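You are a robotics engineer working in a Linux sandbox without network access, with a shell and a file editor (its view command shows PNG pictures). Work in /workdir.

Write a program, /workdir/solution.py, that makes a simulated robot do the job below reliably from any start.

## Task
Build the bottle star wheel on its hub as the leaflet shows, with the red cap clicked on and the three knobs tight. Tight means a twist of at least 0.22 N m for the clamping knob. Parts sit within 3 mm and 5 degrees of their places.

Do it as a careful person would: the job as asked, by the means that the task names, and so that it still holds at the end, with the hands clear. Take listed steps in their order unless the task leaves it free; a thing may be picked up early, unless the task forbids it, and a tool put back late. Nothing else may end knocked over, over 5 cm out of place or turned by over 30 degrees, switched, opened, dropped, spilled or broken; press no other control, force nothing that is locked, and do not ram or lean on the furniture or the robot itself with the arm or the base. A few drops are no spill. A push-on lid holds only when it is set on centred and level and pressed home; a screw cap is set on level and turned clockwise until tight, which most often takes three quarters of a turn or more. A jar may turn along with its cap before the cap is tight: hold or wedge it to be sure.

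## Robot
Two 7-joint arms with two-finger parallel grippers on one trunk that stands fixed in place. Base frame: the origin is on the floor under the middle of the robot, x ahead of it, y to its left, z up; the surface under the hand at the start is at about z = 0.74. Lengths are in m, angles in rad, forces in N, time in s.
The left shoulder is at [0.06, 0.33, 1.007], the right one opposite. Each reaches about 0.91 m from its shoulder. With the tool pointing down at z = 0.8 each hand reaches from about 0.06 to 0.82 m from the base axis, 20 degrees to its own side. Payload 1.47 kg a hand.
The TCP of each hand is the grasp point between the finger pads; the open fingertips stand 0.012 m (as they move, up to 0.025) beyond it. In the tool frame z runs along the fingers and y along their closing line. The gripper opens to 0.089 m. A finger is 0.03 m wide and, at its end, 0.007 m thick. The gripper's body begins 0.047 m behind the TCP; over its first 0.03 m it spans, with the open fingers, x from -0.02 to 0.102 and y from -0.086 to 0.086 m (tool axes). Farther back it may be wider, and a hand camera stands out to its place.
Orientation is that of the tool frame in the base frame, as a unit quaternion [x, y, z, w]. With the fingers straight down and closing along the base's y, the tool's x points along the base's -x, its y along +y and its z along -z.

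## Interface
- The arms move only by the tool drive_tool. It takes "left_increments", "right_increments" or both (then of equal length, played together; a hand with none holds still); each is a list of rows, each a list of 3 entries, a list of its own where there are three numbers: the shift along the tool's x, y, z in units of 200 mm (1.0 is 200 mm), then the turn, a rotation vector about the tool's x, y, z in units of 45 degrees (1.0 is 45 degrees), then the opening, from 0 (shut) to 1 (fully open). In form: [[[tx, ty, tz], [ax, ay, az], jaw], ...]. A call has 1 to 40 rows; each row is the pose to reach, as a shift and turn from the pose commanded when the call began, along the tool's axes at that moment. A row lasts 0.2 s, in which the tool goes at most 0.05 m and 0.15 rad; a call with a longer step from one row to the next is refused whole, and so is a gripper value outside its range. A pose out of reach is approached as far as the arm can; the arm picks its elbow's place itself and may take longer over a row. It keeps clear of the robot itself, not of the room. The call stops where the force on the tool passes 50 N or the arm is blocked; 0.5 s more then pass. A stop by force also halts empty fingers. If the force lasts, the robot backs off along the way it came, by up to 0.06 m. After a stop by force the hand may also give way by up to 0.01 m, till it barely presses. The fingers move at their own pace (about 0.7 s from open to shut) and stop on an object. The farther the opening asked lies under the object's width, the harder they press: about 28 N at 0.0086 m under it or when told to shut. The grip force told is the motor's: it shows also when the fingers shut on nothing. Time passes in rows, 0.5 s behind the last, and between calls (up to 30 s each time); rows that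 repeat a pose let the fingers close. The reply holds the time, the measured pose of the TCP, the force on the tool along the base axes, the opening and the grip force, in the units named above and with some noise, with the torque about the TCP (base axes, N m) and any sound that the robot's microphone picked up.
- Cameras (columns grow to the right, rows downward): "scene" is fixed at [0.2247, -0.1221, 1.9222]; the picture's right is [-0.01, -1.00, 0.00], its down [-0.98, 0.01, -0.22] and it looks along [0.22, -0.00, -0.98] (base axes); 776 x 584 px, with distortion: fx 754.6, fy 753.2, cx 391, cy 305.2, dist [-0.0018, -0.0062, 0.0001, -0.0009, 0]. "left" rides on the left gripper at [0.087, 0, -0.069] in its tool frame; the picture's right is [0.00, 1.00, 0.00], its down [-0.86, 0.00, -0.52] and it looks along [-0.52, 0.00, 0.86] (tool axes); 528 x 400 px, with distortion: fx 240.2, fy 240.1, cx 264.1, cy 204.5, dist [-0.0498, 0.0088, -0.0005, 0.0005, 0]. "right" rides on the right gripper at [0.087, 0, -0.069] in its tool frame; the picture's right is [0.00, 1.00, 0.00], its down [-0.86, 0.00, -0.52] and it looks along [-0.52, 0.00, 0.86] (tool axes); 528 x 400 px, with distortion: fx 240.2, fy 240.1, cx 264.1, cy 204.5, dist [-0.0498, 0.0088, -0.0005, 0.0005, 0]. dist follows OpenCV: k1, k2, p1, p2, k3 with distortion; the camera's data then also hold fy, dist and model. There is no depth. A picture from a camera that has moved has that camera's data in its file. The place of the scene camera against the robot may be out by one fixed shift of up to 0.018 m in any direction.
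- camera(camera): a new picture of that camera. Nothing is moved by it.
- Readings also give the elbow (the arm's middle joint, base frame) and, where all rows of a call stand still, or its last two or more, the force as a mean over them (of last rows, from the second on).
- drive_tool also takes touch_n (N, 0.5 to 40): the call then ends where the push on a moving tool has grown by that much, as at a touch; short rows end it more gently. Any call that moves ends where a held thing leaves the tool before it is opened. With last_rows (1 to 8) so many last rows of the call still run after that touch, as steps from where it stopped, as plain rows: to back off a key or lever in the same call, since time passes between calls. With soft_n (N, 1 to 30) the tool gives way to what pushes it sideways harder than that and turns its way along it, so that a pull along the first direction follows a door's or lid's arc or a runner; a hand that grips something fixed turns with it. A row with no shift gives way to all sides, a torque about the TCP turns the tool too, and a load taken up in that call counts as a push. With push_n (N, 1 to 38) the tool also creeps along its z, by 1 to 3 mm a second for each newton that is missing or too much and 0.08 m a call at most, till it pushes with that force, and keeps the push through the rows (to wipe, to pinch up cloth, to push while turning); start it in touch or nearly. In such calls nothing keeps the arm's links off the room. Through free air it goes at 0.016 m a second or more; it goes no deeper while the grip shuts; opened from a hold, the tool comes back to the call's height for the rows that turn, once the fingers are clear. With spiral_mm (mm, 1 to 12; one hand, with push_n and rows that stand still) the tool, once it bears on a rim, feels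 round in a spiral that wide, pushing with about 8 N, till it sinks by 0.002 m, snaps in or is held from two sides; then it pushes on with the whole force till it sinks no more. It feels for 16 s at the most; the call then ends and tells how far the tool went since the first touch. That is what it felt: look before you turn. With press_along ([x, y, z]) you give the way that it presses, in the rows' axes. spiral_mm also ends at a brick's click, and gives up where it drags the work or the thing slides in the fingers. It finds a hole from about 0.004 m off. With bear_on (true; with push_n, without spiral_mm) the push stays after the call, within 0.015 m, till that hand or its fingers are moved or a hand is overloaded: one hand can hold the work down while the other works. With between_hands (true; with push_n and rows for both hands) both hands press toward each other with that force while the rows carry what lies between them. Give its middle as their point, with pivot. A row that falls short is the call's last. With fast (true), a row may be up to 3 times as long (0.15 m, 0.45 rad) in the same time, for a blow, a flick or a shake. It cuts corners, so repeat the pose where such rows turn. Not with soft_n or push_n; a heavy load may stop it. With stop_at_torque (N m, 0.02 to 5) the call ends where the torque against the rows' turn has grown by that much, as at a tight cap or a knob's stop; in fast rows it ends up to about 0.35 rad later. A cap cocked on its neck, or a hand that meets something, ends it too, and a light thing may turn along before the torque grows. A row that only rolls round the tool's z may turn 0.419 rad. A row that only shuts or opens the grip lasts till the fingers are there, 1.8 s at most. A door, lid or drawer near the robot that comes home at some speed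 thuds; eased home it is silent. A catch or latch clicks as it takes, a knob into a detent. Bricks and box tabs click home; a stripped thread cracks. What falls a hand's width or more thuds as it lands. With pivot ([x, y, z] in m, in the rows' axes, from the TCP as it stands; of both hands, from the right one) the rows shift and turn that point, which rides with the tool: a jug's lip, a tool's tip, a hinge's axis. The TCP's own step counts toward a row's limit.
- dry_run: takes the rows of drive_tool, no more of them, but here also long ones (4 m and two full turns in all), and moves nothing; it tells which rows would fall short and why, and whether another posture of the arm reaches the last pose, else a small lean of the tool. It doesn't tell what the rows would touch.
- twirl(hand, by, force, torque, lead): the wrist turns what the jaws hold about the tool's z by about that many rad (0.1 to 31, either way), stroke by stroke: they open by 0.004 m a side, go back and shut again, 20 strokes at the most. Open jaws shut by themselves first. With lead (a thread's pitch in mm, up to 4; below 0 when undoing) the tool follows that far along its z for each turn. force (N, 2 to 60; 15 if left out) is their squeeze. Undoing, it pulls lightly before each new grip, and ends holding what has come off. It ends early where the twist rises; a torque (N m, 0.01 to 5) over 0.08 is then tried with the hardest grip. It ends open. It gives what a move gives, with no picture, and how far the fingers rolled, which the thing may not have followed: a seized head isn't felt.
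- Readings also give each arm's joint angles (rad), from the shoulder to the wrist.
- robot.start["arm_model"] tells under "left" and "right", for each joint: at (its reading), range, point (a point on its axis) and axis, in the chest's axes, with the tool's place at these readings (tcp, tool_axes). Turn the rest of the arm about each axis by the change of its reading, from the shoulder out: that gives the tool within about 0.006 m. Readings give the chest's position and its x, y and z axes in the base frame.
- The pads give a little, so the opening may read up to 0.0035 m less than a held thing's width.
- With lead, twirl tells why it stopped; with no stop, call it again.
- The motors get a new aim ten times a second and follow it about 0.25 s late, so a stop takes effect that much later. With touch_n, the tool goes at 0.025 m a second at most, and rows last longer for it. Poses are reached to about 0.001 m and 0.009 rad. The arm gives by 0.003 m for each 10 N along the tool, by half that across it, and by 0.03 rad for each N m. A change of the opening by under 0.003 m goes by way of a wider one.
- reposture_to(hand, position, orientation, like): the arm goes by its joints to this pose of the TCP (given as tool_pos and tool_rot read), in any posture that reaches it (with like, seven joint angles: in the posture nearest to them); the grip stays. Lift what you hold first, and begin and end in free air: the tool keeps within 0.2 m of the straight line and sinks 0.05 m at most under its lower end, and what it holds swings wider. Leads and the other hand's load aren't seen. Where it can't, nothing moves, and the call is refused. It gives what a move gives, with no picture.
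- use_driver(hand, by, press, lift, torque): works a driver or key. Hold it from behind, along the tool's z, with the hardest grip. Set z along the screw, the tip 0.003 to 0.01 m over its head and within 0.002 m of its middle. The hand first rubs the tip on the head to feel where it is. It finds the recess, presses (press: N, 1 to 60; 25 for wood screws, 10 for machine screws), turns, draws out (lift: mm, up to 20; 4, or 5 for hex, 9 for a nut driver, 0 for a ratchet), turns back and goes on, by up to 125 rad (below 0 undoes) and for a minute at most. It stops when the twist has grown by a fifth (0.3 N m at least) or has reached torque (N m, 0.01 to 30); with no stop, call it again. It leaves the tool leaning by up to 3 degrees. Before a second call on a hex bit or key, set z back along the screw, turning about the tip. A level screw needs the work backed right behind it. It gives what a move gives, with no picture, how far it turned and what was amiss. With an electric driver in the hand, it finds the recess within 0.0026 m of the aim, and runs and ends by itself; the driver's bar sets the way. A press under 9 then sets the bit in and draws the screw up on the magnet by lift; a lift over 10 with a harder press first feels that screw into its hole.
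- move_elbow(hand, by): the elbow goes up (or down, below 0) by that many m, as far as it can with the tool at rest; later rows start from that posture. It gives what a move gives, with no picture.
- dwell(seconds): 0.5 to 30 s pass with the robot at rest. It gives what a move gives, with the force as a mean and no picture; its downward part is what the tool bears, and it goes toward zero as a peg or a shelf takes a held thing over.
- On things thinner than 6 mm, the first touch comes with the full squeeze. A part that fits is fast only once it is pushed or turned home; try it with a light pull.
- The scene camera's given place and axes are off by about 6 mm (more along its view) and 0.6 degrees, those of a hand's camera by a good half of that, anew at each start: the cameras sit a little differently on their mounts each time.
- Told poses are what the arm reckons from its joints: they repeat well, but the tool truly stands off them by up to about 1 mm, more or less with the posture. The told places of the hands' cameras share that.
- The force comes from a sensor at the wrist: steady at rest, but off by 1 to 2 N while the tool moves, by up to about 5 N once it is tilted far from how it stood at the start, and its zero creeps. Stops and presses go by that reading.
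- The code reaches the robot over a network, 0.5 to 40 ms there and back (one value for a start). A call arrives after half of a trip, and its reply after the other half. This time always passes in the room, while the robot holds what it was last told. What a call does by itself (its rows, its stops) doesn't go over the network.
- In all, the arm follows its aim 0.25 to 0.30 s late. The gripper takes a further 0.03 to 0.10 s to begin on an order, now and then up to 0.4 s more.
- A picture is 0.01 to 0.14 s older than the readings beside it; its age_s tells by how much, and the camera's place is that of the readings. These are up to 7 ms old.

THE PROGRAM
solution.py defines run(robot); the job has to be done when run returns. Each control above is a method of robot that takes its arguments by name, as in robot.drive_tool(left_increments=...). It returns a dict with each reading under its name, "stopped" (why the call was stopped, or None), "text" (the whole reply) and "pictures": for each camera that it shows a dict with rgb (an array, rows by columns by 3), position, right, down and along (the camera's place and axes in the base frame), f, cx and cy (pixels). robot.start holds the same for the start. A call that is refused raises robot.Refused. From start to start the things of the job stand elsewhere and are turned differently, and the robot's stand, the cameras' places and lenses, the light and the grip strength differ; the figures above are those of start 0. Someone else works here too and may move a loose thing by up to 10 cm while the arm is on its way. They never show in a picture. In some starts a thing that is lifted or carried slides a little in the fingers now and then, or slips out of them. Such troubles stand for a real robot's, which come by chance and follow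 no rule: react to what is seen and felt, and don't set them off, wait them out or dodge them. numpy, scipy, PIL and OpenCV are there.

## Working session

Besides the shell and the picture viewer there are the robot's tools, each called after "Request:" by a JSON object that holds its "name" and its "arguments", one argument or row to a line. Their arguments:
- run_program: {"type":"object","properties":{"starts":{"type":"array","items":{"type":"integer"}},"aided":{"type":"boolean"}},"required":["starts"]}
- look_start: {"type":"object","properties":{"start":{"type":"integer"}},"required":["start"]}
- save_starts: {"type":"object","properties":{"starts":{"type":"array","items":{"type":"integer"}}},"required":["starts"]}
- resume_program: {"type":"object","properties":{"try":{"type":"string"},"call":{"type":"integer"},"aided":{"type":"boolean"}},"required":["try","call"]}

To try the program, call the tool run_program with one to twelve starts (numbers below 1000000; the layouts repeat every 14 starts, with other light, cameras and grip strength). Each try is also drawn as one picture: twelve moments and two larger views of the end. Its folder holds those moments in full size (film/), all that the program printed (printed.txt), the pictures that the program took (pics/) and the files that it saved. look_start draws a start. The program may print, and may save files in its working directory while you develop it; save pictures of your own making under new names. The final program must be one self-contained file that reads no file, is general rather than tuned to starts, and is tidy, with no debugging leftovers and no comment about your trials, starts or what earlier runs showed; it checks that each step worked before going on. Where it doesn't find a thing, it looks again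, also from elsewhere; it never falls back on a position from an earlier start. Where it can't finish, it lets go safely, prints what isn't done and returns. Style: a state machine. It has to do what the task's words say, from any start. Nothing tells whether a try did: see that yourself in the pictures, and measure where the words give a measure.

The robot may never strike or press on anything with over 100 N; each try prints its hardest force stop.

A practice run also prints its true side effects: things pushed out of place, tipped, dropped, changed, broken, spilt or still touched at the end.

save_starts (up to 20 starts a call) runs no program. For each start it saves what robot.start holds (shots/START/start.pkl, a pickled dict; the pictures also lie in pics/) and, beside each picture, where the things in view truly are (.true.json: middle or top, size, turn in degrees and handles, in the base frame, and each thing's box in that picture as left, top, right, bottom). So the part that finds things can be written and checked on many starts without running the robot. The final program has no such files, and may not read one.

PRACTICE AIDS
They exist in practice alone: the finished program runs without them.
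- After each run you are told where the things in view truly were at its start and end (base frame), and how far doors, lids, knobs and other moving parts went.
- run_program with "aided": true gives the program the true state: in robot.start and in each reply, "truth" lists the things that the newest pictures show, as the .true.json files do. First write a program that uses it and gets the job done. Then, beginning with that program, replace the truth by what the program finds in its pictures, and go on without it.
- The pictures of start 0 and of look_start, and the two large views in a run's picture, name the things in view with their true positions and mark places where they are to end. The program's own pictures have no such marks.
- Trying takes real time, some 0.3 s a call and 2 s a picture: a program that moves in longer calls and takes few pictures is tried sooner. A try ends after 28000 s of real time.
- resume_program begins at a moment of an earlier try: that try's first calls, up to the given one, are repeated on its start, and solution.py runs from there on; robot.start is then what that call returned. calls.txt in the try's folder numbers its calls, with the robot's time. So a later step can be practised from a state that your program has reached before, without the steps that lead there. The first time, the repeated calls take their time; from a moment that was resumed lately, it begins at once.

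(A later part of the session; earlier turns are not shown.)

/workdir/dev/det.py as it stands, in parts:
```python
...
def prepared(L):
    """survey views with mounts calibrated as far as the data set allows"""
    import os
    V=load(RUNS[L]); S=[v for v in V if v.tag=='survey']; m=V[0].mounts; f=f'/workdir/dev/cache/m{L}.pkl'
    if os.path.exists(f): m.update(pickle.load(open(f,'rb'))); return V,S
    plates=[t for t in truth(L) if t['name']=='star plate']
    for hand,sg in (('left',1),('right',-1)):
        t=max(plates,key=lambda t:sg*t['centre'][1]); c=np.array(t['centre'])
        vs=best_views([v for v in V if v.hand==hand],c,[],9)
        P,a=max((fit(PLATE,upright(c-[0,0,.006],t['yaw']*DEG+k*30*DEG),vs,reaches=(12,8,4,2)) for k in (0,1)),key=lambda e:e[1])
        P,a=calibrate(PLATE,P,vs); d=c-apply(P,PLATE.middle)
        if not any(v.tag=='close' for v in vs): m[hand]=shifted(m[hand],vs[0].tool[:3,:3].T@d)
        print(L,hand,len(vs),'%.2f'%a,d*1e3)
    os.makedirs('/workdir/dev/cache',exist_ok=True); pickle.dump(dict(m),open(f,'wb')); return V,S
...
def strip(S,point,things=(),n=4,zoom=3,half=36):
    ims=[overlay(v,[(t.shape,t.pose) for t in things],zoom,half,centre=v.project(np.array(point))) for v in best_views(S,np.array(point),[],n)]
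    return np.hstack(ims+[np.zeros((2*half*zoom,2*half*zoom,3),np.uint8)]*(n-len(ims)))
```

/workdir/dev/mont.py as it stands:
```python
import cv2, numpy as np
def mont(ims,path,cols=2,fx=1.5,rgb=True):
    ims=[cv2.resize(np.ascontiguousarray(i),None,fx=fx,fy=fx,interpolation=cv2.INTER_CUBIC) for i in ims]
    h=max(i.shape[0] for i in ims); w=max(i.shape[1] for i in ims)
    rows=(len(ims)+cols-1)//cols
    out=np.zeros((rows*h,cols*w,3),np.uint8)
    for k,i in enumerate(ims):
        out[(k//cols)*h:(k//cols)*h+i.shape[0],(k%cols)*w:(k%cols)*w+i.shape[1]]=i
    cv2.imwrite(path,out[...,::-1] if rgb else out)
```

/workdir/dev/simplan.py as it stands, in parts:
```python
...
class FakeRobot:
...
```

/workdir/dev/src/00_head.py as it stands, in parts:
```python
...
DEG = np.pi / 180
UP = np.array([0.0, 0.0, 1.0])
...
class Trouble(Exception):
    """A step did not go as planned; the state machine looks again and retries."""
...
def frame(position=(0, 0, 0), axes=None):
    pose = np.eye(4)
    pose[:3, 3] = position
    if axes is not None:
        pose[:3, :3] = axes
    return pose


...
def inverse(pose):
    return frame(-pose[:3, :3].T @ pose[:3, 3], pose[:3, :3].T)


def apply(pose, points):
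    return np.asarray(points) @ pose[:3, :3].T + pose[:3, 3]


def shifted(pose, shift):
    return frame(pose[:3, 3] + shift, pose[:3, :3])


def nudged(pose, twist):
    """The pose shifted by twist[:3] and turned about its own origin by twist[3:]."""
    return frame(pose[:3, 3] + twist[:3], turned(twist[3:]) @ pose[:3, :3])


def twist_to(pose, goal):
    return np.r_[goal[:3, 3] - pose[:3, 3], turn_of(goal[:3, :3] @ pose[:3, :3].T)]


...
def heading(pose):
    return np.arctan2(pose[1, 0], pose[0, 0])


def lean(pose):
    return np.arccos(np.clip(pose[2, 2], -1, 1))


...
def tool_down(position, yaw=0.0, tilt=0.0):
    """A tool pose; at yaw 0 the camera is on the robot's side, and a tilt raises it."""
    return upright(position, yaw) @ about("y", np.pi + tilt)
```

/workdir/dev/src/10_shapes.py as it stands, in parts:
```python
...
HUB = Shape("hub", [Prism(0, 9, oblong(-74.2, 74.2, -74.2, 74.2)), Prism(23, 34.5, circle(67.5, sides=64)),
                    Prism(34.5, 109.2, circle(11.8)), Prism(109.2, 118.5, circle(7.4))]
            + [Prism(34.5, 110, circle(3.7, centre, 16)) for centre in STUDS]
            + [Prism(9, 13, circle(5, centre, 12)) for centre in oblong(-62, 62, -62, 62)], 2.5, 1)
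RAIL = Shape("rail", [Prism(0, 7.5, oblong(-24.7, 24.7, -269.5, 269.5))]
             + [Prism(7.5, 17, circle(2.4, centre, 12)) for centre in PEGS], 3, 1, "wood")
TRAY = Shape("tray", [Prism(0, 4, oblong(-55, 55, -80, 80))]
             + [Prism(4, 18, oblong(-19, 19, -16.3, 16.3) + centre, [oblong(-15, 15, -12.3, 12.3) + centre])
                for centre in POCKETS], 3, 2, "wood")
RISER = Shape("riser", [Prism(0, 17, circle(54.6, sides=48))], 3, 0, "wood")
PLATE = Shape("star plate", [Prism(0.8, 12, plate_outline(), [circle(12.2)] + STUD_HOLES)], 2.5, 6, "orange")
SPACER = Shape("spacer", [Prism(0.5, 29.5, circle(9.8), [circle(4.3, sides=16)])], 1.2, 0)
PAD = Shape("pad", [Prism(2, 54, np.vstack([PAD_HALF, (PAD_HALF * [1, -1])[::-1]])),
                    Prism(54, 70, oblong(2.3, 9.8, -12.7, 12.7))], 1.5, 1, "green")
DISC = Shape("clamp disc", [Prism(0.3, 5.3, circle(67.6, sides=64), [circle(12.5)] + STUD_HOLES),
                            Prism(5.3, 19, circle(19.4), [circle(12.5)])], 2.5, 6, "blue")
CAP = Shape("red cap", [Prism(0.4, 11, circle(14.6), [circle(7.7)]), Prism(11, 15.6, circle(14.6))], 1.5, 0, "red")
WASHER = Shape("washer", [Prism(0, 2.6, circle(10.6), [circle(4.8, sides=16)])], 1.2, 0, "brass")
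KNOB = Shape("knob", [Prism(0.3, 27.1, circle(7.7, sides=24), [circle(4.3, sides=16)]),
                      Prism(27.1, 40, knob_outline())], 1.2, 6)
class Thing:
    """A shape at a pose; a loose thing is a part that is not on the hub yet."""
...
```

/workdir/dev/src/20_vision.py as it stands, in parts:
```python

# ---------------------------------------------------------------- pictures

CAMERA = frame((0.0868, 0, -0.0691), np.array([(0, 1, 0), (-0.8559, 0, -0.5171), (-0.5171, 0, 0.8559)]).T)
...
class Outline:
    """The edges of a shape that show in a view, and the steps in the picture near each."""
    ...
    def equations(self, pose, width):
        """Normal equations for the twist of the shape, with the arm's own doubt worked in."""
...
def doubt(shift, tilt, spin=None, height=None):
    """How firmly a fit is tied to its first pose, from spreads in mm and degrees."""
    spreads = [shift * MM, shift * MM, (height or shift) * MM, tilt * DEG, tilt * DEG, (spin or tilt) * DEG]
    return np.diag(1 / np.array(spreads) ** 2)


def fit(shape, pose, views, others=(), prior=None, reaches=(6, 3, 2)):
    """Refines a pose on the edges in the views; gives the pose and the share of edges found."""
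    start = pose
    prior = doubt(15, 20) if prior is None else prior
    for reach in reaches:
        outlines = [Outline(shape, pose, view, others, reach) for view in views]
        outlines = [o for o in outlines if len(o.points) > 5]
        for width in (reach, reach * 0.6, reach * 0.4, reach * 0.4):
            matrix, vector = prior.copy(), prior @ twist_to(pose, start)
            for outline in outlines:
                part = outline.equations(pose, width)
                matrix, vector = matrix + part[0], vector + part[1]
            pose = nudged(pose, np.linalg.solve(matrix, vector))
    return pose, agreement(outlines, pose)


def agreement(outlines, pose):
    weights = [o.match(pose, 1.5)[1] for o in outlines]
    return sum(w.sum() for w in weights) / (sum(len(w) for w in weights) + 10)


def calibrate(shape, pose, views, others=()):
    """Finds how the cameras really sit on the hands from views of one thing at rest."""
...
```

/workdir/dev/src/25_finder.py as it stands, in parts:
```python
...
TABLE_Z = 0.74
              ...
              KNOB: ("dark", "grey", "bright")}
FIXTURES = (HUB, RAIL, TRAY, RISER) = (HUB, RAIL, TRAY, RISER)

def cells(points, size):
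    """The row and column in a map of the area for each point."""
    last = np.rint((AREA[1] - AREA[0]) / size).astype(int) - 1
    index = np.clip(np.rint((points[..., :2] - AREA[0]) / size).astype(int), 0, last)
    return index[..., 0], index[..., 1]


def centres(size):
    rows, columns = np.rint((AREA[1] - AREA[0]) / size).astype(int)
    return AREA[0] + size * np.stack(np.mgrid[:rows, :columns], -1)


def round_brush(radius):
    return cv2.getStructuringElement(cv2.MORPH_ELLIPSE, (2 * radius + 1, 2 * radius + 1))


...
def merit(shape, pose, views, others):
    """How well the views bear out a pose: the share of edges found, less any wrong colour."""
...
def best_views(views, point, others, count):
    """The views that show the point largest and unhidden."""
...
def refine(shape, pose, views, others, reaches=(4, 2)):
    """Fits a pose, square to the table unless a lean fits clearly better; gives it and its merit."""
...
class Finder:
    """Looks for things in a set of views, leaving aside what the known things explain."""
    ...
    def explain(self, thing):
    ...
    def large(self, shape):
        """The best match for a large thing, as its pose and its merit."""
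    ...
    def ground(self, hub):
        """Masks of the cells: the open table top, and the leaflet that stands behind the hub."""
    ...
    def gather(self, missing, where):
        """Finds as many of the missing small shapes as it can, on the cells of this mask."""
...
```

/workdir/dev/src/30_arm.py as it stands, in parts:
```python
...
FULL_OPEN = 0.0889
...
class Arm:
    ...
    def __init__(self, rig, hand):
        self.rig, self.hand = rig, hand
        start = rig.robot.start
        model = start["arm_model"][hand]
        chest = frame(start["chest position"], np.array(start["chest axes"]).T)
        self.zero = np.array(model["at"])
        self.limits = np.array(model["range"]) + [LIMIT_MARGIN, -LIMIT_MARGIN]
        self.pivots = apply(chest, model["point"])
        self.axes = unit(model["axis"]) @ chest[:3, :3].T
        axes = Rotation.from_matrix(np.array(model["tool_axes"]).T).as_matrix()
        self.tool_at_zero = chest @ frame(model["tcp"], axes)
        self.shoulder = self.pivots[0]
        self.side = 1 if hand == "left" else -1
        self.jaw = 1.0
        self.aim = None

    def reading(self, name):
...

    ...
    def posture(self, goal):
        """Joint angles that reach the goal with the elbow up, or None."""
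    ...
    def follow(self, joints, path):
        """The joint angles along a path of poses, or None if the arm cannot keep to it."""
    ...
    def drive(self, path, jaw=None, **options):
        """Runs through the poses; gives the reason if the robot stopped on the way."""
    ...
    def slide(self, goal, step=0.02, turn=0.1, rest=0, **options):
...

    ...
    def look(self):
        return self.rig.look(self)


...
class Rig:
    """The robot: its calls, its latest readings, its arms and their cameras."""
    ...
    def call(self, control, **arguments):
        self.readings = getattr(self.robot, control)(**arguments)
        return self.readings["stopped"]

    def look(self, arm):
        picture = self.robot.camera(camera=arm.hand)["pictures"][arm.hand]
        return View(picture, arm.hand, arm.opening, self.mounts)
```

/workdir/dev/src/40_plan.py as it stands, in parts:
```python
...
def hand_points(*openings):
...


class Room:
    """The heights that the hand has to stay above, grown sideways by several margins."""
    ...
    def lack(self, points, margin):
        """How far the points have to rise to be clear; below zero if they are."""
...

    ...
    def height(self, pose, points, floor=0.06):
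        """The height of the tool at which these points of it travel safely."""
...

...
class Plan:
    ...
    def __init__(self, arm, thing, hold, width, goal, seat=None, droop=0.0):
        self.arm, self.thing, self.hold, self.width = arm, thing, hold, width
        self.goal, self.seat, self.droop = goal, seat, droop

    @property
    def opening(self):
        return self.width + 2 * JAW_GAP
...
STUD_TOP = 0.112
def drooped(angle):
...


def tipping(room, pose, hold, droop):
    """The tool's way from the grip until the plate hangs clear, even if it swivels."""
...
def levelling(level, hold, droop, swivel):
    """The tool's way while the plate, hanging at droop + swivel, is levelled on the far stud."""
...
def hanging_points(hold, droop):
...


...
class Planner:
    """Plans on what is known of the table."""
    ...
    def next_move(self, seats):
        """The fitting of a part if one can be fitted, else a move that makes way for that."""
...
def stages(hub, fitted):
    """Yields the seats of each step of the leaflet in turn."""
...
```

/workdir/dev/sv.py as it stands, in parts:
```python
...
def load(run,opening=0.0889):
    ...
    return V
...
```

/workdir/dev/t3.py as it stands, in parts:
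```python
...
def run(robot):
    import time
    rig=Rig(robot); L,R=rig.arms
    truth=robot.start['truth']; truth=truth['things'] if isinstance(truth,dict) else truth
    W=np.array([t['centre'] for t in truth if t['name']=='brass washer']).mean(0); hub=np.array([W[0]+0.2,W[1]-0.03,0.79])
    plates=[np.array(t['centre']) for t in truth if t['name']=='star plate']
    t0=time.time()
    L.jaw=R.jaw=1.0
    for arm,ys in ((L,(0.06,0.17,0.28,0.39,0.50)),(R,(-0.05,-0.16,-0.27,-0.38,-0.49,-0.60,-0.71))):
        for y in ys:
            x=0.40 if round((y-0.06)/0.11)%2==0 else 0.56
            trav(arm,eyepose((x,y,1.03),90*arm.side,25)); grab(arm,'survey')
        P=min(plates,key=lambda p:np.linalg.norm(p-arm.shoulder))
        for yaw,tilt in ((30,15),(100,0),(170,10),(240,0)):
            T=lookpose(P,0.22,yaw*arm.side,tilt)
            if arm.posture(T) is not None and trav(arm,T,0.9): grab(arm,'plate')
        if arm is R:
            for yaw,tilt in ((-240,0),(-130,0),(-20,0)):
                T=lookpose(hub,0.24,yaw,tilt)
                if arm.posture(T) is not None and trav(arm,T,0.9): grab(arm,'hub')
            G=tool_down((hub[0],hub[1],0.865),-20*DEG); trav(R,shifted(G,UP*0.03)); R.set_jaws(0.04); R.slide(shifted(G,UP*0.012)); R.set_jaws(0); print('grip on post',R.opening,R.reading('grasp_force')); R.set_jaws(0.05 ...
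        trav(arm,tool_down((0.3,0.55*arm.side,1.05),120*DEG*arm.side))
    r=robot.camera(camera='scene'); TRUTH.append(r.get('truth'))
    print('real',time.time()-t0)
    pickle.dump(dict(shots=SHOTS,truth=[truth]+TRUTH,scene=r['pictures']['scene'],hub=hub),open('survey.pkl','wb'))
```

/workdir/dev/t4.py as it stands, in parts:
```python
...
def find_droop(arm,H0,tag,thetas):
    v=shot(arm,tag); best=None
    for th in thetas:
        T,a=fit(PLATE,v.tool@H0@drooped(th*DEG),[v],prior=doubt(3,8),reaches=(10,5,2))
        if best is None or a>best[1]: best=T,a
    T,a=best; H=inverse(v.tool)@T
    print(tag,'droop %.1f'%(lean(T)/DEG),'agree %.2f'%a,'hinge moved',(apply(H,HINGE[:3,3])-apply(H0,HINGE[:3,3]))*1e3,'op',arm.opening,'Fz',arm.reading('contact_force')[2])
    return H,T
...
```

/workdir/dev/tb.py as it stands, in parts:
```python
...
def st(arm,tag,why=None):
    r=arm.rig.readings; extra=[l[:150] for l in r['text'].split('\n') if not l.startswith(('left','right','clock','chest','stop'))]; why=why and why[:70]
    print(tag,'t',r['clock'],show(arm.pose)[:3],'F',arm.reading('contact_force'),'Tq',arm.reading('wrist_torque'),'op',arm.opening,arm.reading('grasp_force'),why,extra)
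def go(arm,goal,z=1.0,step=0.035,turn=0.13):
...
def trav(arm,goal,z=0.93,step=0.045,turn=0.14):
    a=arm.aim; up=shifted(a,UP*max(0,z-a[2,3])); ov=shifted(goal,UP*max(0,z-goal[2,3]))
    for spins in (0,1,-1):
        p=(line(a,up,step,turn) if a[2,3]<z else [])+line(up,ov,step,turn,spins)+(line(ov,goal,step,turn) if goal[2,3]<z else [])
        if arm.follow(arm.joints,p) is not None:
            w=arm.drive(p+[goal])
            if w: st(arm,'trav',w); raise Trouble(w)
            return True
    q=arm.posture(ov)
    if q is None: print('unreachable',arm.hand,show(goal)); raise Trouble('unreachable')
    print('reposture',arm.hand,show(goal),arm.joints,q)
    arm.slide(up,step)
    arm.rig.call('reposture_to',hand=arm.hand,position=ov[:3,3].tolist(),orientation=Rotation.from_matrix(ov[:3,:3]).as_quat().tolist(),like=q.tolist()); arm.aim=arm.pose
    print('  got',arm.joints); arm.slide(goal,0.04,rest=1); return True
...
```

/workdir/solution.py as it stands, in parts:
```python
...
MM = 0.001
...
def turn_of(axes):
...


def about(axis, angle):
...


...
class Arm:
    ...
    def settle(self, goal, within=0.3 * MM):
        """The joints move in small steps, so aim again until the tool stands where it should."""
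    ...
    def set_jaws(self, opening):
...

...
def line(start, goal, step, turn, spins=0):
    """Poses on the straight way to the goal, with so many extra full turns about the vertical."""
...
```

```bash
cd /workdir; python3 - <<'EOF'
import re
p='dev/src/20_vision.py'; s=open(p).read()
old=s[s.index('def fit(shape, pose, views'):s.index('def agreement(')]
new='''def fit(shape, pose, views, others=(), prior=None, reaches=(6, 3, 2), riders=()):
    """Refines a pose on the edges in the views; gives the pose and the share of edges found.

    The riders are things that sit on the shape and move with it.
    """
    start = pose
    prior = doubt(15, 20) if prior is None else prior
    members = [(shape, np.eye(4))] + [(rider.shape, inverse(start) @ rider.pose) for rider in riders]
    for reach in reaches:
        placed, outlines = [Thing(member, pose @ offset) for member, offset in members], []
        for (member, offset), thing, view in ((m, t, v) for m, t in zip(members, placed) for v in views):
            outline = Outline(member, pose @ offset, view, [*others, *(t for t in placed if t is not thing)], reach)
            if len(outline.points) > 5:
                outline.points = apply(offset, outline.points)
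                outlines.append(outline)
        for width in (reach, reach * 0.6, reach * 0.4, reach * 0.4):
            matrix, vector = prior.copy(), prior @ twist_to(pose, start)
            for outline in outlines:
                part = outline.equations(pose, width)
                matrix, vector = matrix + part[0], vector + part[1]
            pose = nudged(pose, np.linalg.solve(matrix, vector))
    return pose, agreement(outlines, pose)


'''
s=s.replace(old,new); open(p,'w').write(s)
p='dev/src/25_finder.py'; s=open(p).read()
s=s.replace("FIXTURES = (HUB, RAIL, TRAY, RISER) = (HUB, RAIL, TRAY, RISER)","FIXTURES = (HUB, RAIL, TRAY, RISER)")
open(p,'w').write(s)
p='dev/src/30_arm.py'; s=open(p).read()
s=s.replace('''        self.readings = getattr(self.robot, control)(**arguments)
        return self.readings["stopped"]
''','''        try:
            self.readings = getattr(self.robot, control)(**arguments)
        except self.robot.Refused as refusal:
            raise Trouble(f"{control} was refused: {refusal}") from None
        DEV.called(self, control)  #dev
        return self.readings["stopped"]
''')
s=s.replace('''["pictures"][arm.hand]
''','''["pictures"][arm.hand]
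        DEV.called(self, "camera")  #dev
''')
open(p,'w').write(s)
EOF
cat > dev/src/45_bench.py <<'EOF'


# ---------------------------------------------------------------- knowing the table and getting about

LARGE = [PLATE, PLATE, DISC, HUB, RAIL, TRAY, RISER, RISER]
SMALL = [CAP] + [PAD] * 6 + [SPACER, WASHER, KNOB] * 3
SURE = 0.42       # the merit from which a thing counts as found


def looking_at(point, distance, yaw, tilt):
    """The tool's pose at which its camera has the point in the middle of the picture."""
    pose = tool_down((0, 0, 0), yaw * DEG, tilt * DEG)
    return shifted(pose, point - apply(pose @ CAMERA, (0, 0, distance)))


class Bench:
    """What is known of the things on the table, and the moves that go round them or look at them."""

    def __init__(self, robot):
        self.rig = Rig(robot)
        self.arms = self.rig.arms[::-1]       # the arm at work comes first
        self.things, self.fitted, self.unsure = [], [], []
        self.wall = np.zeros(centres(Finder.CELL).shape[:2], bool)
        self.top = ~self.wall

    @property
    def hub(self):
        return next((thing for thing in self.things if thing.shape is HUB), None)

    def others(self, *left_out):
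        return [thing for thing in self.things if thing not in left_out]

    def missing(self, shapes):
        shapes = list(shapes)
        for thing in self.things:
            if thing.shape in shapes:
                shapes.remove(thing.shape)
        return shapes

    def room(self, load=None):
        return Room(self.others(load), self.wall)

    def planner(self):
        among = np.zeros(self.top.shape, np.uint8)
        spots = np.stack(cells(np.array([thing.middle for thing in self.things]), Finder.CELL)[::-1], 1)
        cv2.fillConvexPoly(among, cv2.convexHull(spots.astype(np.int32)), 1)
        return Planner(self.arms, self.things, self.wall, self.top & (among > 0))

    # -- moving

    def use(self, arm):
        self.arms.sort(key=lambda other: other is not arm)
        self.park(self.arms[1])

    def park(self, arm):
        rest = tool_down((0.27, 0.66 * arm.side, 1.08), 135 * DEG * arm.side)
        if np.linalg.norm(twist_to(arm.pose, rest)[:3]) > 0.02:
            self.travel(arm, rest)

    def travel(self, arm, goal, points=None, load=None, floor=0.085, then=(), pace=1.0):
        """Goes to the goal over everything, in a posture from which the arm can then go on."""
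        room = self.room(load)
        points = hand_points(arm.opening, arm.jaw * FULL_OPEN) if points is None else points

        def route(start, joints):
            path, joints = room.route(arm, start, joints, goal, points, floor, 0.04 * pace, 0.13 * pace)
            return path if path and arm.follow(joints, then) is not None else None

        path = route(arm.aim, arm.joints)
        if path is None:
            self.reposture(arm, goal, room.height(arm.aim, points, 0.2), route)
            path = route(arm.aim, arm.joints)
        stopped = arm.drive(path + [goal]) if path else "there is no way there"
        if stopped:
            raise Trouble(f"the {arm.hand} arm did not arrive: {stopped}")

    def reposture(self, arm, goal, height, route):
        """Rises, and takes up a posture in free air from which there is a route to the goal."""
        home = np.array([0.36, 0.3 * arm.side, 1.08])
        for share in (0.25, 0.5, 0.75, 1):
            stage = frame((1 - share) * np.r_[goal[:2, 3], home[2]] + share * home, goal[:3, :3])
            joints = arm.posture(stage)
            if joints is not None and route(stage, joints):
                DEV.note("reposture", arm.hand, arm.joints, joints)  #dev
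                arm.slide(shifted(arm.aim, UP * max(0, height - arm.aim[2, 3])), 0.025)
                self.rig.call("reposture_to", hand=arm.hand, position=stage[:3, 3].tolist(), like=joints.tolist(),
                              orientation=Rotation.from_matrix(stage[:3, :3]).as_quat().tolist())
                arm.aim = arm.pose
                return

    # -- looking

    def sweep(self, turn):
        """Pictures from above the whole table, each half with its own hand."""
        views = []
        for arm in self.rig.arms:
            self.use(arm)
            arm.jaw = 1.0
            across = 0.02 + 0.135 * (np.arange(7) + turn % 2 / 2)
            for x, y in [(0.56, y) for y in across[::-1]] + [(0.34, y) for y in across]:
                pose = looking_at(np.array([x, y * arm.side, 1.03]), 0, (90 + 40 * (turn % 3)) * arm.side, 25)
                if arm.posture(pose) is not None:
                    self.travel(arm, pose, floor=0.14)
                    views.append(arm.look())
        return views

    def views_round(self, point, count, distance=0.19, arms=None):
        """Close pictures of a point from several sides, by the first arm that can take enough."""
        room, points, choices = self.room(), hand_points(FULL_OPEN), []
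        for arm in arms or self.arms:
            poses = {}
            for yaw, tilt, farther in product(range(-20, 290, 30), (5, 20, 35), (0, 0.04, 0.08)):
                pose = looking_at(point, distance + farther, yaw * arm.side, tilt)
                if (yaw not in poses and room.lack(apply(pose, points), TRAVEL_MARGIN) < -0.02
                        and pose[2, 3] > TABLE_Z + 0.11 and arm.posture(pose) is not None):
                    poses[yaw] = pose
            choices.append((arm, list(poses.values())))
        arm, poses = max(choices, key=lambda choice: min(len(choice[1]), 7))
        self.use(arm)
        arm.jaw = 1.0
        poses = [poses[k] for k in np.unique(np.linspace(0, len(poses) - 1, 2 * count + 1)[1::2].round().astype(int))] if poses else []
        if poses and abs(arm.posture(poses[-1])[6] - arm.joints[6]) < abs(arm.posture(poses[0])[6] - arm.joints[6]):
            poses.reverse()
        views = []
        for pose in poses:
            self.travel(arm, pose)
            views.append(arm.look())
        return views

    def find_large(self, finder):
        for shape in self.missing(LARGE):
            pose, score = finder.large(shape)
            DEV.note("large", shape.name, pose, score)  #dev
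            if score > (0.38 if shape is RISER else 0.3):
                self.things.append(Thing(shape, pose, shape not in FIXTURES, score))
                finder.explain(self.things[-1])

    def find_small(self, finder, where):
        found = finder.gather(self.missing(SMALL), where)
        DEV.things("small", found)  #dev
        self.things += found
        self.unsure += finder.unsure

    def survey(self, turn):
        """Finds everything that is not on the hub anew; the first time, it also sets up the cameras."""
        views = self.sweep(turn)
        if not self.fitted:
            self.things = []
            finder = Finder(views, [])
            self.find_large(finder)
            if self.hub is None or self.missing([PLATE]):
                raise Trouble("the hub and a star plate are not in sight")
            self.top, self.wall = finder.ground(self.hub.middle)
            for arm in self.arms[:]:
                self.set_up_camera(arm, views)
        self.things, self.unsure = [self.hub, *self.fitted] if self.fitted else [], []
        finder = Finder(views, self.things)
        self.find_large(finder)
        if self.hub is None:
            raise Trouble("the hub is not in sight")
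        self.top, self.wall = finder.ground(self.hub.middle)
        self.find_small(finder, cv2.dilate(np.uint8(self.top), round_brush(4)) > 0)

    def set_up_camera(self, arm, views):
        plate = min((thing for thing in self.things if thing.shape is PLATE),
                    key=lambda thing: np.linalg.norm(thing.middle - arm.shoulder - (0.3, 0, 0)))
        close = self.views_round(plate.middle, 4, 0.22, [arm])
        fitted, score = fit(PLATE, plate.pose, close, reaches=(14, 9, 5))
        wide = best_views([view for view in views if view.hand == arm.hand], plate.middle, [], 3)
        unmoved = np.linalg.norm(twist_to(plate.pose, fitted)[:3]) < 0.008
        plate.pose, score = calibrate(PLATE, fitted, close + wide * bool(unmoved))
        DEV.note("calibrated", arm.hand, len(close), score, twist_to(CAMERA, self.rig.mounts[arm.hand]) * 1e3)  #dev
        if score < 0.45:
            self.rig.mounts[arm.hand] = CAMERA
            raise Trouble(f"the {arm.hand} camera could not be set up")

    def inspect(self, point):
        """Looks closely round a point: checks the loose things there and finds missing ones."""
        views = self.views_round(np.r_[point[:2], max(point[2], TABLE_Z + 0.015)], 3, 0.22 if self.missing([PLATE, DISC]) else 0.19)
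        for thing in [thing for thing in self.things if thing.loose]:
            showing = best_views(views, thing.middle, self.others(thing), 3)
            if len(showing) > 1 and np.linalg.norm((thing.middle - point)[:2]) < 0.1 + thing.shape.radius:
                pose, score = refine(thing.shape, thing.pose, showing, self.others(thing))
                DEV.note("recheck", thing.shape.name, pose, twist_to(thing.pose, pose)[:3] * 1e3, thing.merit, score)  #dev
                if score > SURE:
                    thing.pose, thing.merit = pose, score
                elif score < 0.6 * thing.merit:
                    self.things.remove(thing)
        if views:
            finder = Finder(views, self.things)
            if self.missing([PLATE, PLATE, DISC]):
                self.find_large(finder)
            self.find_small(finder, np.linalg.norm(finder.grid - point[:2], axis=2) < 0.14)

    def locate_hub(self, views, load=None):
        """Corrects the place of the hub, and of all that is on it, as these views have it."""
        hub = self.hub
        pose, score = fit(HUB, hub.pose, views, self.others(hub, *self.fitted, load) + [load] * bool(load),
                          doubt(1.5, 0.15, 0.5, 0.7), (5, 3, 2), self.fitted)
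        DEV.note("  hub", twist_to(hub.pose, pose) * 1e3, score)  #dev
        change = pose @ inverse(hub.pose)
        for thing in (hub, *self.fitted) if score > 0.25 else ():
            thing.pose = change @ thing.pose
EOF
cat > dev/devhooks.py <<'EOF'


# ---- dev hooks (not in the final program)
import pickle as _pickle, time as _time, base64 as _b64, zlib as _zlib, traceback as _tb
np.set_printoptions(precision=2, suppress=True, linewidth=220)
def _show(T): return np.r_[T[:3, 3] * 1000, np.degrees([heading(T), lean(T)])].round(1)
class _Dev:
    calls = 0; clock = 0; log = None; t0 = _time.time()
    def fmt(self, a):
        if isinstance(a, np.ndarray) and a.shape == (4, 4): return ' '.join(str(_show(a)).split())
        if isinstance(a, np.ndarray): return ' '.join(str(a).split())
        if isinstance(a, (float, np.floating)): return '%.3g' % a
        return str(a)
    def note(self, *a):
        if self.log is None: self.log = open('log.txt', 'w')
        self.log.write('%d %.0f ' % (self.calls, self.clock) + ' '.join(self.fmt(x) for x in a) + '\n'); self.log.flush()
    def things(self, tag, things):
        for t in things: self.note(tag, t.shape.name, t.pose, t.merit)
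    def called(self, rig, control):
        self.calls += 1
        if control != 'camera':
            r = rig.readings; self.clock = r['clock']
            extra = [l[:400] for l in r['text'].split('\n') if l.strip() and not l.startswith(('left_', 'right_', 'clock', 'chest', 'stopped in'))]
            if extra: self.note('    TEXT', control, extra, [k for k in r if not k.startswith(('left_', 'right_', 'clock', 'chest', 'stopped', 'text', 'pictures'))])
    def feel(self, tag, arm, why=None):
        self.note(tag, arm.pose[:3, 3] * 1e3, 'F', arm.reading('contact_force'), 'Tq', arm.reading('wrist_torque'), 'op %.1f' % (arm.opening * 1e3), arm.reading('grasp_force'), why and why[:90])
    def snapshot(self, b):
        be = b.bench; idx = lambda t: be.things.index(t)
        s = dict(things=[(t.shape.name, t.pose, t.loose, t.merit, t.moves) for t in be.things], fitted=[idx(t) for t in be.fitted], wall=np.packbits(be.wall), top=np.packbits(be.top),
                 mounts=dict(be.rig.mounts), arms=[(a.hand, a.aim, a.jaw) for a in be.arms], calls=self.calls, unsure=be.unsure,
                 start={k: be.rig.robot.start[k] for k in ('arm_model', 'chest position', 'chest axes')}, extra={k: v for k, v in vars(b).items() if isinstance(v, (int, float, bool))})
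        _pickle.dump(s, open('state_%04d.pkl' % self.calls, 'wb'))
    def restore(self, robot, blob):
        s = _pickle.loads(_zlib.decompress(_b64.b64decode(blob)))
        for k, v in s['start'].items(): robot.start[k] = v
        b = Builder(robot); be = b.bench; shapes = {x.name: x for x in LARGE + SMALL}
        for n, p, l, m, mv in s['things']:
            be.things.append(Thing(shapes[n], p, l, m)); be.things[-1].moves = mv; be.things[-1].pose = p
        be.fitted += [be.things[i] for i in s['fitted']]
        un = lambda x: np.unpackbits(x)[:be.wall.size].reshape(be.wall.shape) > 0
        be.wall, be.top, be.unsure = un(s['wall']), un(s['top']), s['unsure']
        be.rig.mounts.update(s['mounts']); by = {a.hand: a for a in be.arms}
        be.arms[:] = [by[h] for h, _, _ in s['arms']]
        for h, aim, jaw in s['arms']: by[h].aim, by[h].jaw = aim, jaw
        vars(b).update(s['extra']); self.calls = s['calls']
        return b
DEV = _Dev()
EOF
```

```text
(no output)
```

```bash
cd /workdir; python3 - <<'EOF'
p='dev/src/40_plan.py'; s=open(p).read()
s=s.replace('''        self.goal, self.seat, self.droop = goal, seat, droop

    @property
    def opening(self):''','''        self.seat, self.droop = seat, droop
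        self.offset = inverse(seat.pose) @ goal if seat else goal

    @property
    def goal(self):
        return self.seat.pose @ self.offset if self.seat else self.offset

    @property
    def opening(self):''')
s+='''

def open_seats(hub, fitted):
    """The free seats of the first step of the leaflet that is not complete."""
    for seats in stages(hub, fitted):
        free = [seat for seat in seats if not any(
            thing.shape is seat.shape and np.linalg.norm(twist_to(thing.pose, seat.pose)[:3]) < 0.015 for thing in fitted)]
        if free:
            return free
    return []
'''
open(p,'w').write(s)
EOF
cat > dev/src/50_build.py <<'EOF'


# ---------------------------------------------------------------- the state machine

MOST_TROUBLES = 30
MOST_SURVEYS = 6


def grip_doubt(tool, pose, spreads):
    """A prior for a held thing, from spreads along and about the tool's axes in mm and degrees."""
    back, arm = tool[:3, :3].T, apply(tool, (0, 0, 0.018)) - pose[:3, 3]
    link = np.block([[back, back @ np.cross(arm, np.eye(3))], [np.zeros((3, 3)), back]])
    return link.T @ np.diag(1 / (np.array(spreads) * ([MM] * 3 + [DEG] * 3)) ** 2) @ link


class Builder:
    """Each state is a method that does one step, checks it and returns the next state."""

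    def __init__(self, robot):
        self.bench = Bench(robot)
        self.plan = self.load = None
        self.surveys = self.troubles = 0

    @property
    def arm(self):
        return self.bench.arms[0]

    def run(self, state):
        while state:
            try:
                DEV.note("==", state.__name__)  #dev
                state = state()
            except Trouble as trouble:
                DEV.note("TROUBLE", trouble)  #dev
                print(f"Setback: {trouble}.")
                self.troubles += 1
                state = self.recover if self.troubles < MOST_TROUBLES else self.give_up

    # -- finding and choosing

    def survey(self):
        if self.surveys == MOST_SURVEYS:
            return self.give_up
        self.surveys += 1
        self.bench.survey(self.surveys - 1)
        return self.examine

    def examine(self):
        """A close look at each part that is doubtful or not upright, and wherever a missing one may be."""
        bench = self.bench
        for thing in [thing for thing in bench.things if thing.loose and thing.shape in SMALL]:
            if thing in bench.things and (thing.merit < 0.45 or lean(thing.pose) > 12 * DEG):
                DEV.note("examine", thing.shape.name, thing.pose, thing.merit)  #dev
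                bench.things.remove(thing)
                bench.inspect(thing.middle)
        for spot in bench.unsure[:6]:
            if bench.missing(SMALL):
                DEV.note("examine spot", spot, [s.name for s in bench.missing(SMALL)])  #dev
                bench.inspect(np.r_[spot, TABLE_Z])
        DEV.things("KNOWN", bench.things)  #dev
        return self.survey if bench.missing(SMALL + [PLATE, PLATE, DISC]) and self.surveys == 1 else self.choose

    def choose(self):
        bench = self.bench
        DEV.snapshot(self)  #dev
        seats = open_seats(bench.hub, bench.fitted)
        if not seats or len(bench.fitted) >= STOP_AFTER:
            return self.finish
        if not any(thing.loose and thing.shape is seats[0].shape for thing in bench.things):
            return self.survey
        self.plan = None
        self.plan = bench.planner().next_move(seats)
        DEV.note("PLAN", self.plan.arm.hand, self.plan.thing.shape.name, self.plan.thing.pose, "->", self.plan.goal, "seat" if self.plan.seat else "table", "w", self.plan.width * 1e3, "droop", self.plan.droop / DEG, "tool", self.plan.thing.pose @ self.plan.hold)  #dev
        return self.approach

    # -- taking a part

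    def approach(self):
        """Goes over the part and makes sure of its place."""
        bench, plan = self.bench, self.plan
        arm, thing = plan.arm, plan.thing
        bench.use(arm)
        grip, points = thing.pose @ plan.hold, hand_points(plan.opening + 0.03)
        lookout = shifted(grip @ frame((0, 0, -0.025)), UP * 0.02)
        lookout = shifted(lookout, UP * max(0, bench.room().lack(apply(lookout, points), 8) + 0.012))
        arm.jaw = (plan.opening + 0.03) / FULL_OPEN
        bench.travel(arm, lookout, then=line(lookout, grip, 0.02, 0.1))
        views, others = [arm.look()], bench.others(thing)
        pose = fit(thing.shape, thing.pose, views, others, doubt(2.5, 1.5, 4, 1), (8, 4, 2))[0]
        score, change = merit(thing.shape, pose, views, others), twist_to(thing.pose, pose)
        DEV.note("  seen", change * 1e3, score)  #dev
        if score < 0.33:
            raise Trouble(f"the {thing.shape.name} is not where it was")
        thing.pose = pose
        return self.grip if np.linalg.norm(change[:3]) < 0.004 else self.choose

    def grip(self):
        plan, arm = self.plan, self.arm
        grip = plan.thing.pose @ plan.hold
        rise = arm.aim[2, 3] - grip[2, 3]
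        arm.slide(shifted(grip, UP * rise), 0.01, rest=1, jaw=plan.opening)
        stopped = arm.slide(grip, 0.005, rest=1, touch_n=6)
        if stopped and arm.pose[2, 3] > grip[2, 3] + 1.5 * MM:
            DEV.feel("  blocked", arm, stopped)  #dev
            raise Trouble(f"the fingers met something on the way down to the {plan.thing.shape.name}")
        arm.set_jaws(0)
        DEV.feel("  gripped", arm, stopped)  #dev
        if not -0.005 < arm.opening - plan.width < 0.0035:
            raise Trouble(f"the fingers did not close on the {plan.thing.shape.name} as they should")
        self.load = plan.thing
        return self.tip_plate if plan.thing.shape is PLATE else self.lift

    def lift(self):
        plan, arm = self.plan, self.arm
        self.carry(line(arm.aim, shifted(arm.aim, UP * 0.03), 0.008, 0.1))
        self.measure_hold(arm.look(), (1.5, 0.7, 0.6, 0.5, 1.5, 0.7))
        return self.align if plan.seat else self.set_down

    def carry(self, path, **options):
        stopped = self.arm.drive(path + path[-1:], **options)
        if stopped:
            DEV.feel("  carry", self.arm, stopped)  #dev
            raise Trouble(f"the {self.load.shape.name} was held up or lost on its way")

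    def measure_hold(self, view, spreads):
        """Finds how the part sits in the fingers; it may have slid or turned there."""
        plan, shape = self.plan, self.load.shape
        if self.arm.opening < plan.width - 0.006:
            raise Trouble(f"the {shape.name} slipped out of the fingers")
        held, pivot = inverse(plan.hold), frame((0, 0, 0.018))
        guesses = [(view.tool @ held, spreads, 0.06)]
        guesses += [(shifted(view.tool @ pivot @ about("y", turn * DEG) @ inverse(pivot) @ held, -UP * drop * MM),
                     (4, 0.7, 4, 0.7, 10, 2), 0) for drop, turn in product((0, 6), (0, -12, 12))]
        found = []
        for guess, widths, bonus in guesses:
            pose, score = fit(shape, guess, [view], (), grip_doubt(view.tool, guess, widths), (8, 4, 2))
            found.append((score + bonus, pose))
            if found[0][0] > 0.7:
                break
        score, pose = max(found, key=lambda entry: entry[0])
        DEV.note("  hold", twist_to(held, inverse(view.tool) @ pose) * 1e3, np.array([entry[0] for entry in found]))  #dev
        if score < 0.3:
            raise Trouble(f"the {shape.name} does not show in the fingers")
        self.load.pose, plan.hold = pose, inverse(pose) @ view.tool

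    # -- setting a part down on the table

    def set_down(self):
        bench, plan, arm, thing = self.bench, self.plan, self.arm, self.load
        above = shifted(plan.goal, UP * 0.02) @ plan.hold
        bench.travel(arm, above, plan.points(), thing, then=[plan.goal @ plan.hold])
        self.measure_hold(arm.look(), (0.5, 0.5, 0.5, 0.3, 1, 0.5))
        arm.slide(shifted(plan.goal, UP * 0.008) @ plan.hold, 0.01)
        stopped = arm.slide(shifted(plan.goal, -UP * 0.004) @ plan.hold, 0.002, touch_n=3)
        DEV.feel("  landed", arm, stopped)  #dev
        DEV.note("  above table", (arm.pose @ inverse(plan.hold))[2, 3] * 1e3 - plan.goal[2, 3] * 1e3)  #dev
        thing.moves += 1
        self.let_go(plan.goal)
        views, others = [arm.look()], bench.others(thing)
        pose = fit(thing.shape, thing.pose, views, others, doubt(3, 1.5, 15, 0.7), (8, 4, 2))[0]
        score = merit(thing.shape, pose, views, others)
        DEV.note("  set down", twist_to(thing.pose, pose) * 1e3, score)  #dev
        if score < SURE:
            raise Trouble(f"the {thing.shape.name} did not stay where it was set down")
        thing.pose = pose
        return self.choose

    def let_go(self, pose):
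        """Opens the fingers, and rises until they are clear of the part at this pose."""
        arm, thing = self.arm, self.load
        arm.set_jaws(self.plan.opening)
        thing.pose, self.load = pose, None
        lack = self.bench.room().lack(apply(arm.aim, hand_points(self.plan.opening + 0.03)), 8)
        arm.slide(shifted(arm.aim, UP * max(lack + 0.012, 0.035)), 0.012)
        arm.drive([arm.aim] * 2, jaw=self.plan.opening + 0.03)

    # -- fitting a small part

    def align(self):
        """Brings the part over its seat, and measures both in one picture."""
        bench, plan, arm = self.bench, self.plan, self.arm
        above = shifted(plan.goal, UP * (plan.seat.entry - plan.seat.drop + 0.008)) @ plan.hold
        bench.travel(arm, above, plan.points(), self.load, then=line(above, plan.goal @ plan.hold, 0.02, 0.1))
        return self.insert

    def insert(self):
        bench, plan, arm = self.bench, self.plan, self.arm
        for attempt in range(4):
            view = arm.look()
            self.measure_hold(view, (0.5, 0.5, 0.5, 0.3, 0.7, 0.5))
            bench.locate_hub([view], self.load)
            goal = plan.goal @ plan.hold
            entry = shifted(goal, UP * (plan.seat.entry - plan.seat.drop + 0.003))
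            arm.settle(entry)
            stopped = arm.slide(shifted(arm.aim, UP * (goal[2, 3] - entry[2, 3])), 0.004, rest=1, touch_n=8)
            DEV.feel("  inserted", arm, stopped)  #dev
            DEV.note("  short", twist_to(goal, arm.pose) * 1e3)  #dev
            if arm.pose[2, 3] - goal[2, 3] > 0.002 and attempt and self.load.shape not in (WASHER, CAP, KNOB):
                stopped = arm.drive([arm.aim] * 2, push_n=10, spiral_mm=3)
                arm.aim = arm.pose
                DEV.feel("  spiral", arm, stopped)  #dev
                DEV.note("  short", twist_to(goal, arm.pose) * 1e3)  #dev
            short = arm.pose[2, 3] - goal[2, 3]
            if short < {CAP: 0.007, KNOB: 0.009}.get(self.load.shape, 0.002):
                return {CAP: self.press_cap, KNOB: self.screw_knob}.get(self.load.shape, self.release)
            self.carry(line(arm.aim, shifted(arm.aim, UP * (entry[2, 3] + 0.005 - arm.aim[2, 3])), 0.006, 0.1))
        raise Trouble(f"the {self.load.shape.name} does not go onto its seat")

    def release(self):
        self.let_go(shifted(self.plan.goal, UP * (self.plan.seat.pose[2, 3] - self.plan.goal[2, 3])))
        return self.check

    def press_cap(self):
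        arm = self.arm
        stopped = arm.drive([arm.aim] * 8, push_n=25)
        arm.aim = arm.pose
        DEV.feel("  pressed", arm, stopped)  #dev
        DEV.note("  short", twist_to(self.plan.goal @ self.plan.hold, arm.pose) * 1e3)  #dev
        return self.release

    def screw_knob(self):
        arm = self.arm
        stopped = self.bench.rig.call("twirl", hand=arm.hand, by=31, force=20, torque=0.35, lead=1.25)
        arm.aim = arm.pose
        DEV.feel("  twirled", arm, stopped)  #dev
        DEV.note("  short", twist_to(self.plan.goal @ self.plan.hold, arm.pose) * 1e3)  #dev
        return self.release

    def check(self):
        """Sees that the part sits on its seat."""
        bench, thing, seat = self.bench, self.plan.thing, self.plan.seat
        views = [self.arm.look()]
        for closer in (False, True):
            views += bench.views_round(thing.middle, 3) if closer else []
            bench.locate_hub(views, thing)
            others = bench.others(thing)
            expected = frame(seat.pose[:3, 3], self.plan.goal[:3, :3])
            pose, score = max((fit(thing.shape, expected @ about("z", turn * DEG), views, others, doubt(1, 1.5, 10, 2), (5, 3, 2))
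                               for turn in ((0, 20, 40) if thing.shape is KNOB else (0,))), key=lambda entry: entry[1])
            error = twist_to(expected, pose)
            DEV.note("  CHECK", thing.shape.name, error * 1e3, score)  #dev
            if score > 0.3 and np.linalg.norm(error[:3]) < 0.0025 and np.linalg.norm(error[3:5]) < 4 * DEG:
                thing.pose, thing.loose = pose, False
                bench.fitted.append(thing)
                return self.choose
        raise Trouble(f"the {thing.shape.name} does not sit on its seat")

    # -- fitting a star plate

    def measure_swivel(self, view, swivels):
        """Finds how the plate sits in the fingers, and by how much it has swivelled there."""
        plan = self.plan
        if self.arm.opening < 0.015:
            raise Trouble("the star plate slipped out of the fingers")
        found = []
        for swivel in swivels:
            guess = view.tool @ inverse(plan.hold) @ drooped(swivel * DEG)
            found.append(fit(PLATE, guess, [view], (), grip_doubt(view.tool, guess, (4, 1, 4, 1, 8, 2)), (24, 12, 6, 3, 2)))
            if found[-1][1] > 0.55:
                break
        pose, score = max(found, key=lambda entry: entry[1])
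        hold = inverse(pose) @ view.tool
        swivel = turn_of((hold @ inverse(plan.hold))[:3, :3])[1]
        DEV.note("  swivel", swivel / DEG, twist_to(plan.hold, drooped(swivel) @ hold) * 1e3, np.array([entry[1] for entry in found]), "op", self.arm.opening * 1e3)  #dev
        if score < 0.3:
            return None
        self.load.pose, plan.hold = pose, drooped(swivel) @ hold
        return swivel

    def tip_plate(self):
        bench, plan, arm = self.bench, self.plan, self.arm
        self.source = plan.thing.pose
        self.carry(tipping(bench.room(self.load), self.source, plan.hold, plan.droop))
        swivels = range(0, int(85 - plan.droop / DEG), 8)
        self.measure_swivel(arm.look(), swivels)
        level = shifted(plan.goal, UP * (bench.hub.pose[2, 3] + STUD_TOP - plan.goal[2, 3]))
        down = levelling(level, plan.hold, plan.droop, 60 * DEG - plan.droop)
        bench.travel(arm, down[0], hanging_points(plan.hold, plan.droop), self.load, 0, down, 0.6)
        swivel = self.measure_swivel(arm.look(), swivels)
        swivel = max(60 * DEG - plan.droop, 0 if swivel is None else swivel + 5 * DEG)
        self.carry(levelling(level, plan.hold, plan.droop, swivel), touch_n=12)
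        return self.lower_plate

    def lower_plate(self):
        bench, plan, arm = self.bench, self.plan, self.arm
        for attempt in range(4):
            view = arm.look()
            swivel = self.measure_swivel(view, (0, 4, -4, 8))
            if swivel is None:
                raise Trouble("the star plate does not show in the fingers")
            bench.locate_hub([view], self.load)
            goal = plan.goal @ plan.hold
            entry = shifted(goal, UP * (bench.hub.pose[2, 3] + STUD_TOP + 0.001 - plan.goal[2, 3]))
            arm.settle(entry)
            stopped = arm.slide(shifted(arm.aim, UP * (goal[2, 3] - entry[2, 3])), 0.004, rest=1, touch_n=12)
            DEV.feel("  lowered", arm, stopped)  #dev
            DEV.note("  short", twist_to(goal, arm.pose) * 1e3)  #dev
            if arm.pose[2, 3] - goal[2, 3] < (0.003 if attempt < 2 else entry[2, 3] - goal[2, 3] - 0.016):
                return self.release
            self.carry(line(arm.aim, shifted(arm.aim, UP * (entry[2, 3] - arm.aim[2, 3])), 0.004, 0.1))
        raise Trouble("the star plate does not go onto the studs")

    # -- setbacks and the end

    def recover(self):
        bench, arm, plan = self.bench, self.arm, self.plan
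        if plan is None:
            return self.survey
        if self.load and arm.opening > 0.6 * plan.width:
            return self.give_up
        self.load = None
        arm.set_jaws(max(plan.opening, arm.opening))
        if plan.thing.loose and plan.thing in bench.things:
            bench.things.remove(plan.thing)
        self.plan = None
        bench.inspect(plan.thing.middle)
        return self.choose

    def give_up(self):
        print("Not done.")

    def finish(self):
        for arm in self.bench.arms:
            self.bench.park(arm)
        print("The star wheel is built.")


def run(robot):
    builder = Builder(robot)
    builder.run(builder.survey)
EOF
cat > dev/mk.sh <<'EOF'
#!/bin/bash
# mk.sh [STOP_AFTER] [state.pkl] : dev build.  mk.sh final : build without dev lines
cd /workdir
if [ "$1" = final ]; then cat dev/src/*.py | grep -v '#dev$' | sed 's/ or len(bench.fitted) >= STOP_AFTER//' > solution.py
else
cat dev/src/*.py dev/devhooks.py > solution.py
echo "STOP_AFTER = ${1:-99}" >> solution.py
python3 - "$2" "$3" >> solution.py <<'PY'
import sys,zlib,base64
blob=base64.b64encode(zlib.compress(open(sys.argv[1],'rb').read())).decode() if sys.argv[1] else None
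print(f'BLOB = {blob!r}')
if sys.argv[2]: print(open(sys.argv[2]).read())
else: print('''
def run(robot):
    b = DEV.restore(robot, BLOB) if BLOB else Builder(robot)
    try: b.run(b.choose if BLOB else b.survey)
    except Exception:
        DEV.note("CRASH", _tb.format_exc()); print("CRASH", _tb.format_exc()[-600:])
    print("fitted", len(b.bench.fitted), "troubles", b.troubles, "real %.0f cpu %.0f" % (_time.time() - DEV.t0, _time.process_time()))
''')
PY
fi
python3 -m py_compile solution.py && echo built $(wc -l < solution.py)
EOF
sed -i 's#^for _f in sorted(glob.glob(./workdir/dev/src/\*.py.)):#for _f in sorted(glob.glob("/workdir/dev/src/*.py"))+["/workdir/dev/devhooks.py"]:#' dev/ld.py; head -3 dev/ld.py
dev/mk.sh 4
cat > /tmp/t.py <<'EOF'
exec(open('/workdir/dev/simplan.py').read().split("if __name__")[0])
r=FakeRobot(0); b=Bench(r)
for arm in b.arms:
    print(arm.hand,[(x,round(y,2)) for x in (0.56,0.34) for y in 0.02+0.135*np.arange(7) if arm.posture(looking_at(np.array([x,y*arm.side,1.03]),0,90*arm.side,25)) is None], arm.posture(tool_down((0.27, 0.66 * arm.side, 1.08), 135 * DEG * arm.side)))
EOF
python3 /tmp/t.py
```

```text
import glob,pickle,sys,time,json
for _f in sorted(glob.glob("/workdir/dev/src/*.py"))+["/workdir/dev/devhooks.py"]: exec(compile(open(_f).read(),_f,'exec'))
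sys.path.insert(0,'/workdir/dev')
built 2049
right [(0.56, np.float64(0.7)), (0.56, np.float64(0.83)), (0.34, np.float64(0.83))] [-1.   -0.3  -0.    2.02 -0.    1.42 -1.79]
left [(0.56, np.float64(0.7)), (0.56, np.float64(0.83)), (0.34, np.float64(0.83))] [-1.   -0.3   0.    2.02  0.    1.42 -1.79]
```

```bash
cd /workdir; python3 - <<'EOF'
p='dev/src/45_bench.py'; s=open(p).read()
s=s.replace('''                pose = looking_at(np.array([x, y * arm.side, 1.03]), 0, (90 + 40 * (turn % 3)) * arm.side, 25)
                if arm.posture(pose) is not None:
''','''                poses = (looking_at(np.array([x, y * arm.side, 1.03]), 0, (yaw + 40 * (turn % 3)) * arm.side, 25)
                         for yaw in (90, 140, 190))
                for pose in islice((pose for pose in poses if arm.posture(pose) is not None), 1):
''')
open(p,'w').write(s)
EOF
cat > /tmp/t.py <<'EOF'
exec(open('/workdir/dev/simplan.py').read().split("if __name__")[0])
r=FakeRobot(0); b=Bench(r)
for arm in b.arms[:1]:
    for yaw in (90,140,190): print(arm.hand,yaw,[(x,float(round(y,2))) for x in (0.56,0.34) for y in 0.02+0.135*np.arange(7) if arm.posture(looking_at(np.array([x,y*arm.side,1.03]),0,yaw*arm.side,25)) is None])
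EOF
python3 /tmp/t.py; dev/mk.sh 4
```

```text
right 90 [(0.56, 0.7), (0.56, 0.83), (0.34, 0.83)]
right 140 [(0.56, 0.83), (0.34, 0.16), (0.34, 0.29)]
right 190 [(0.34, 0.29), (0.34, 0.43)]
built 2050
```

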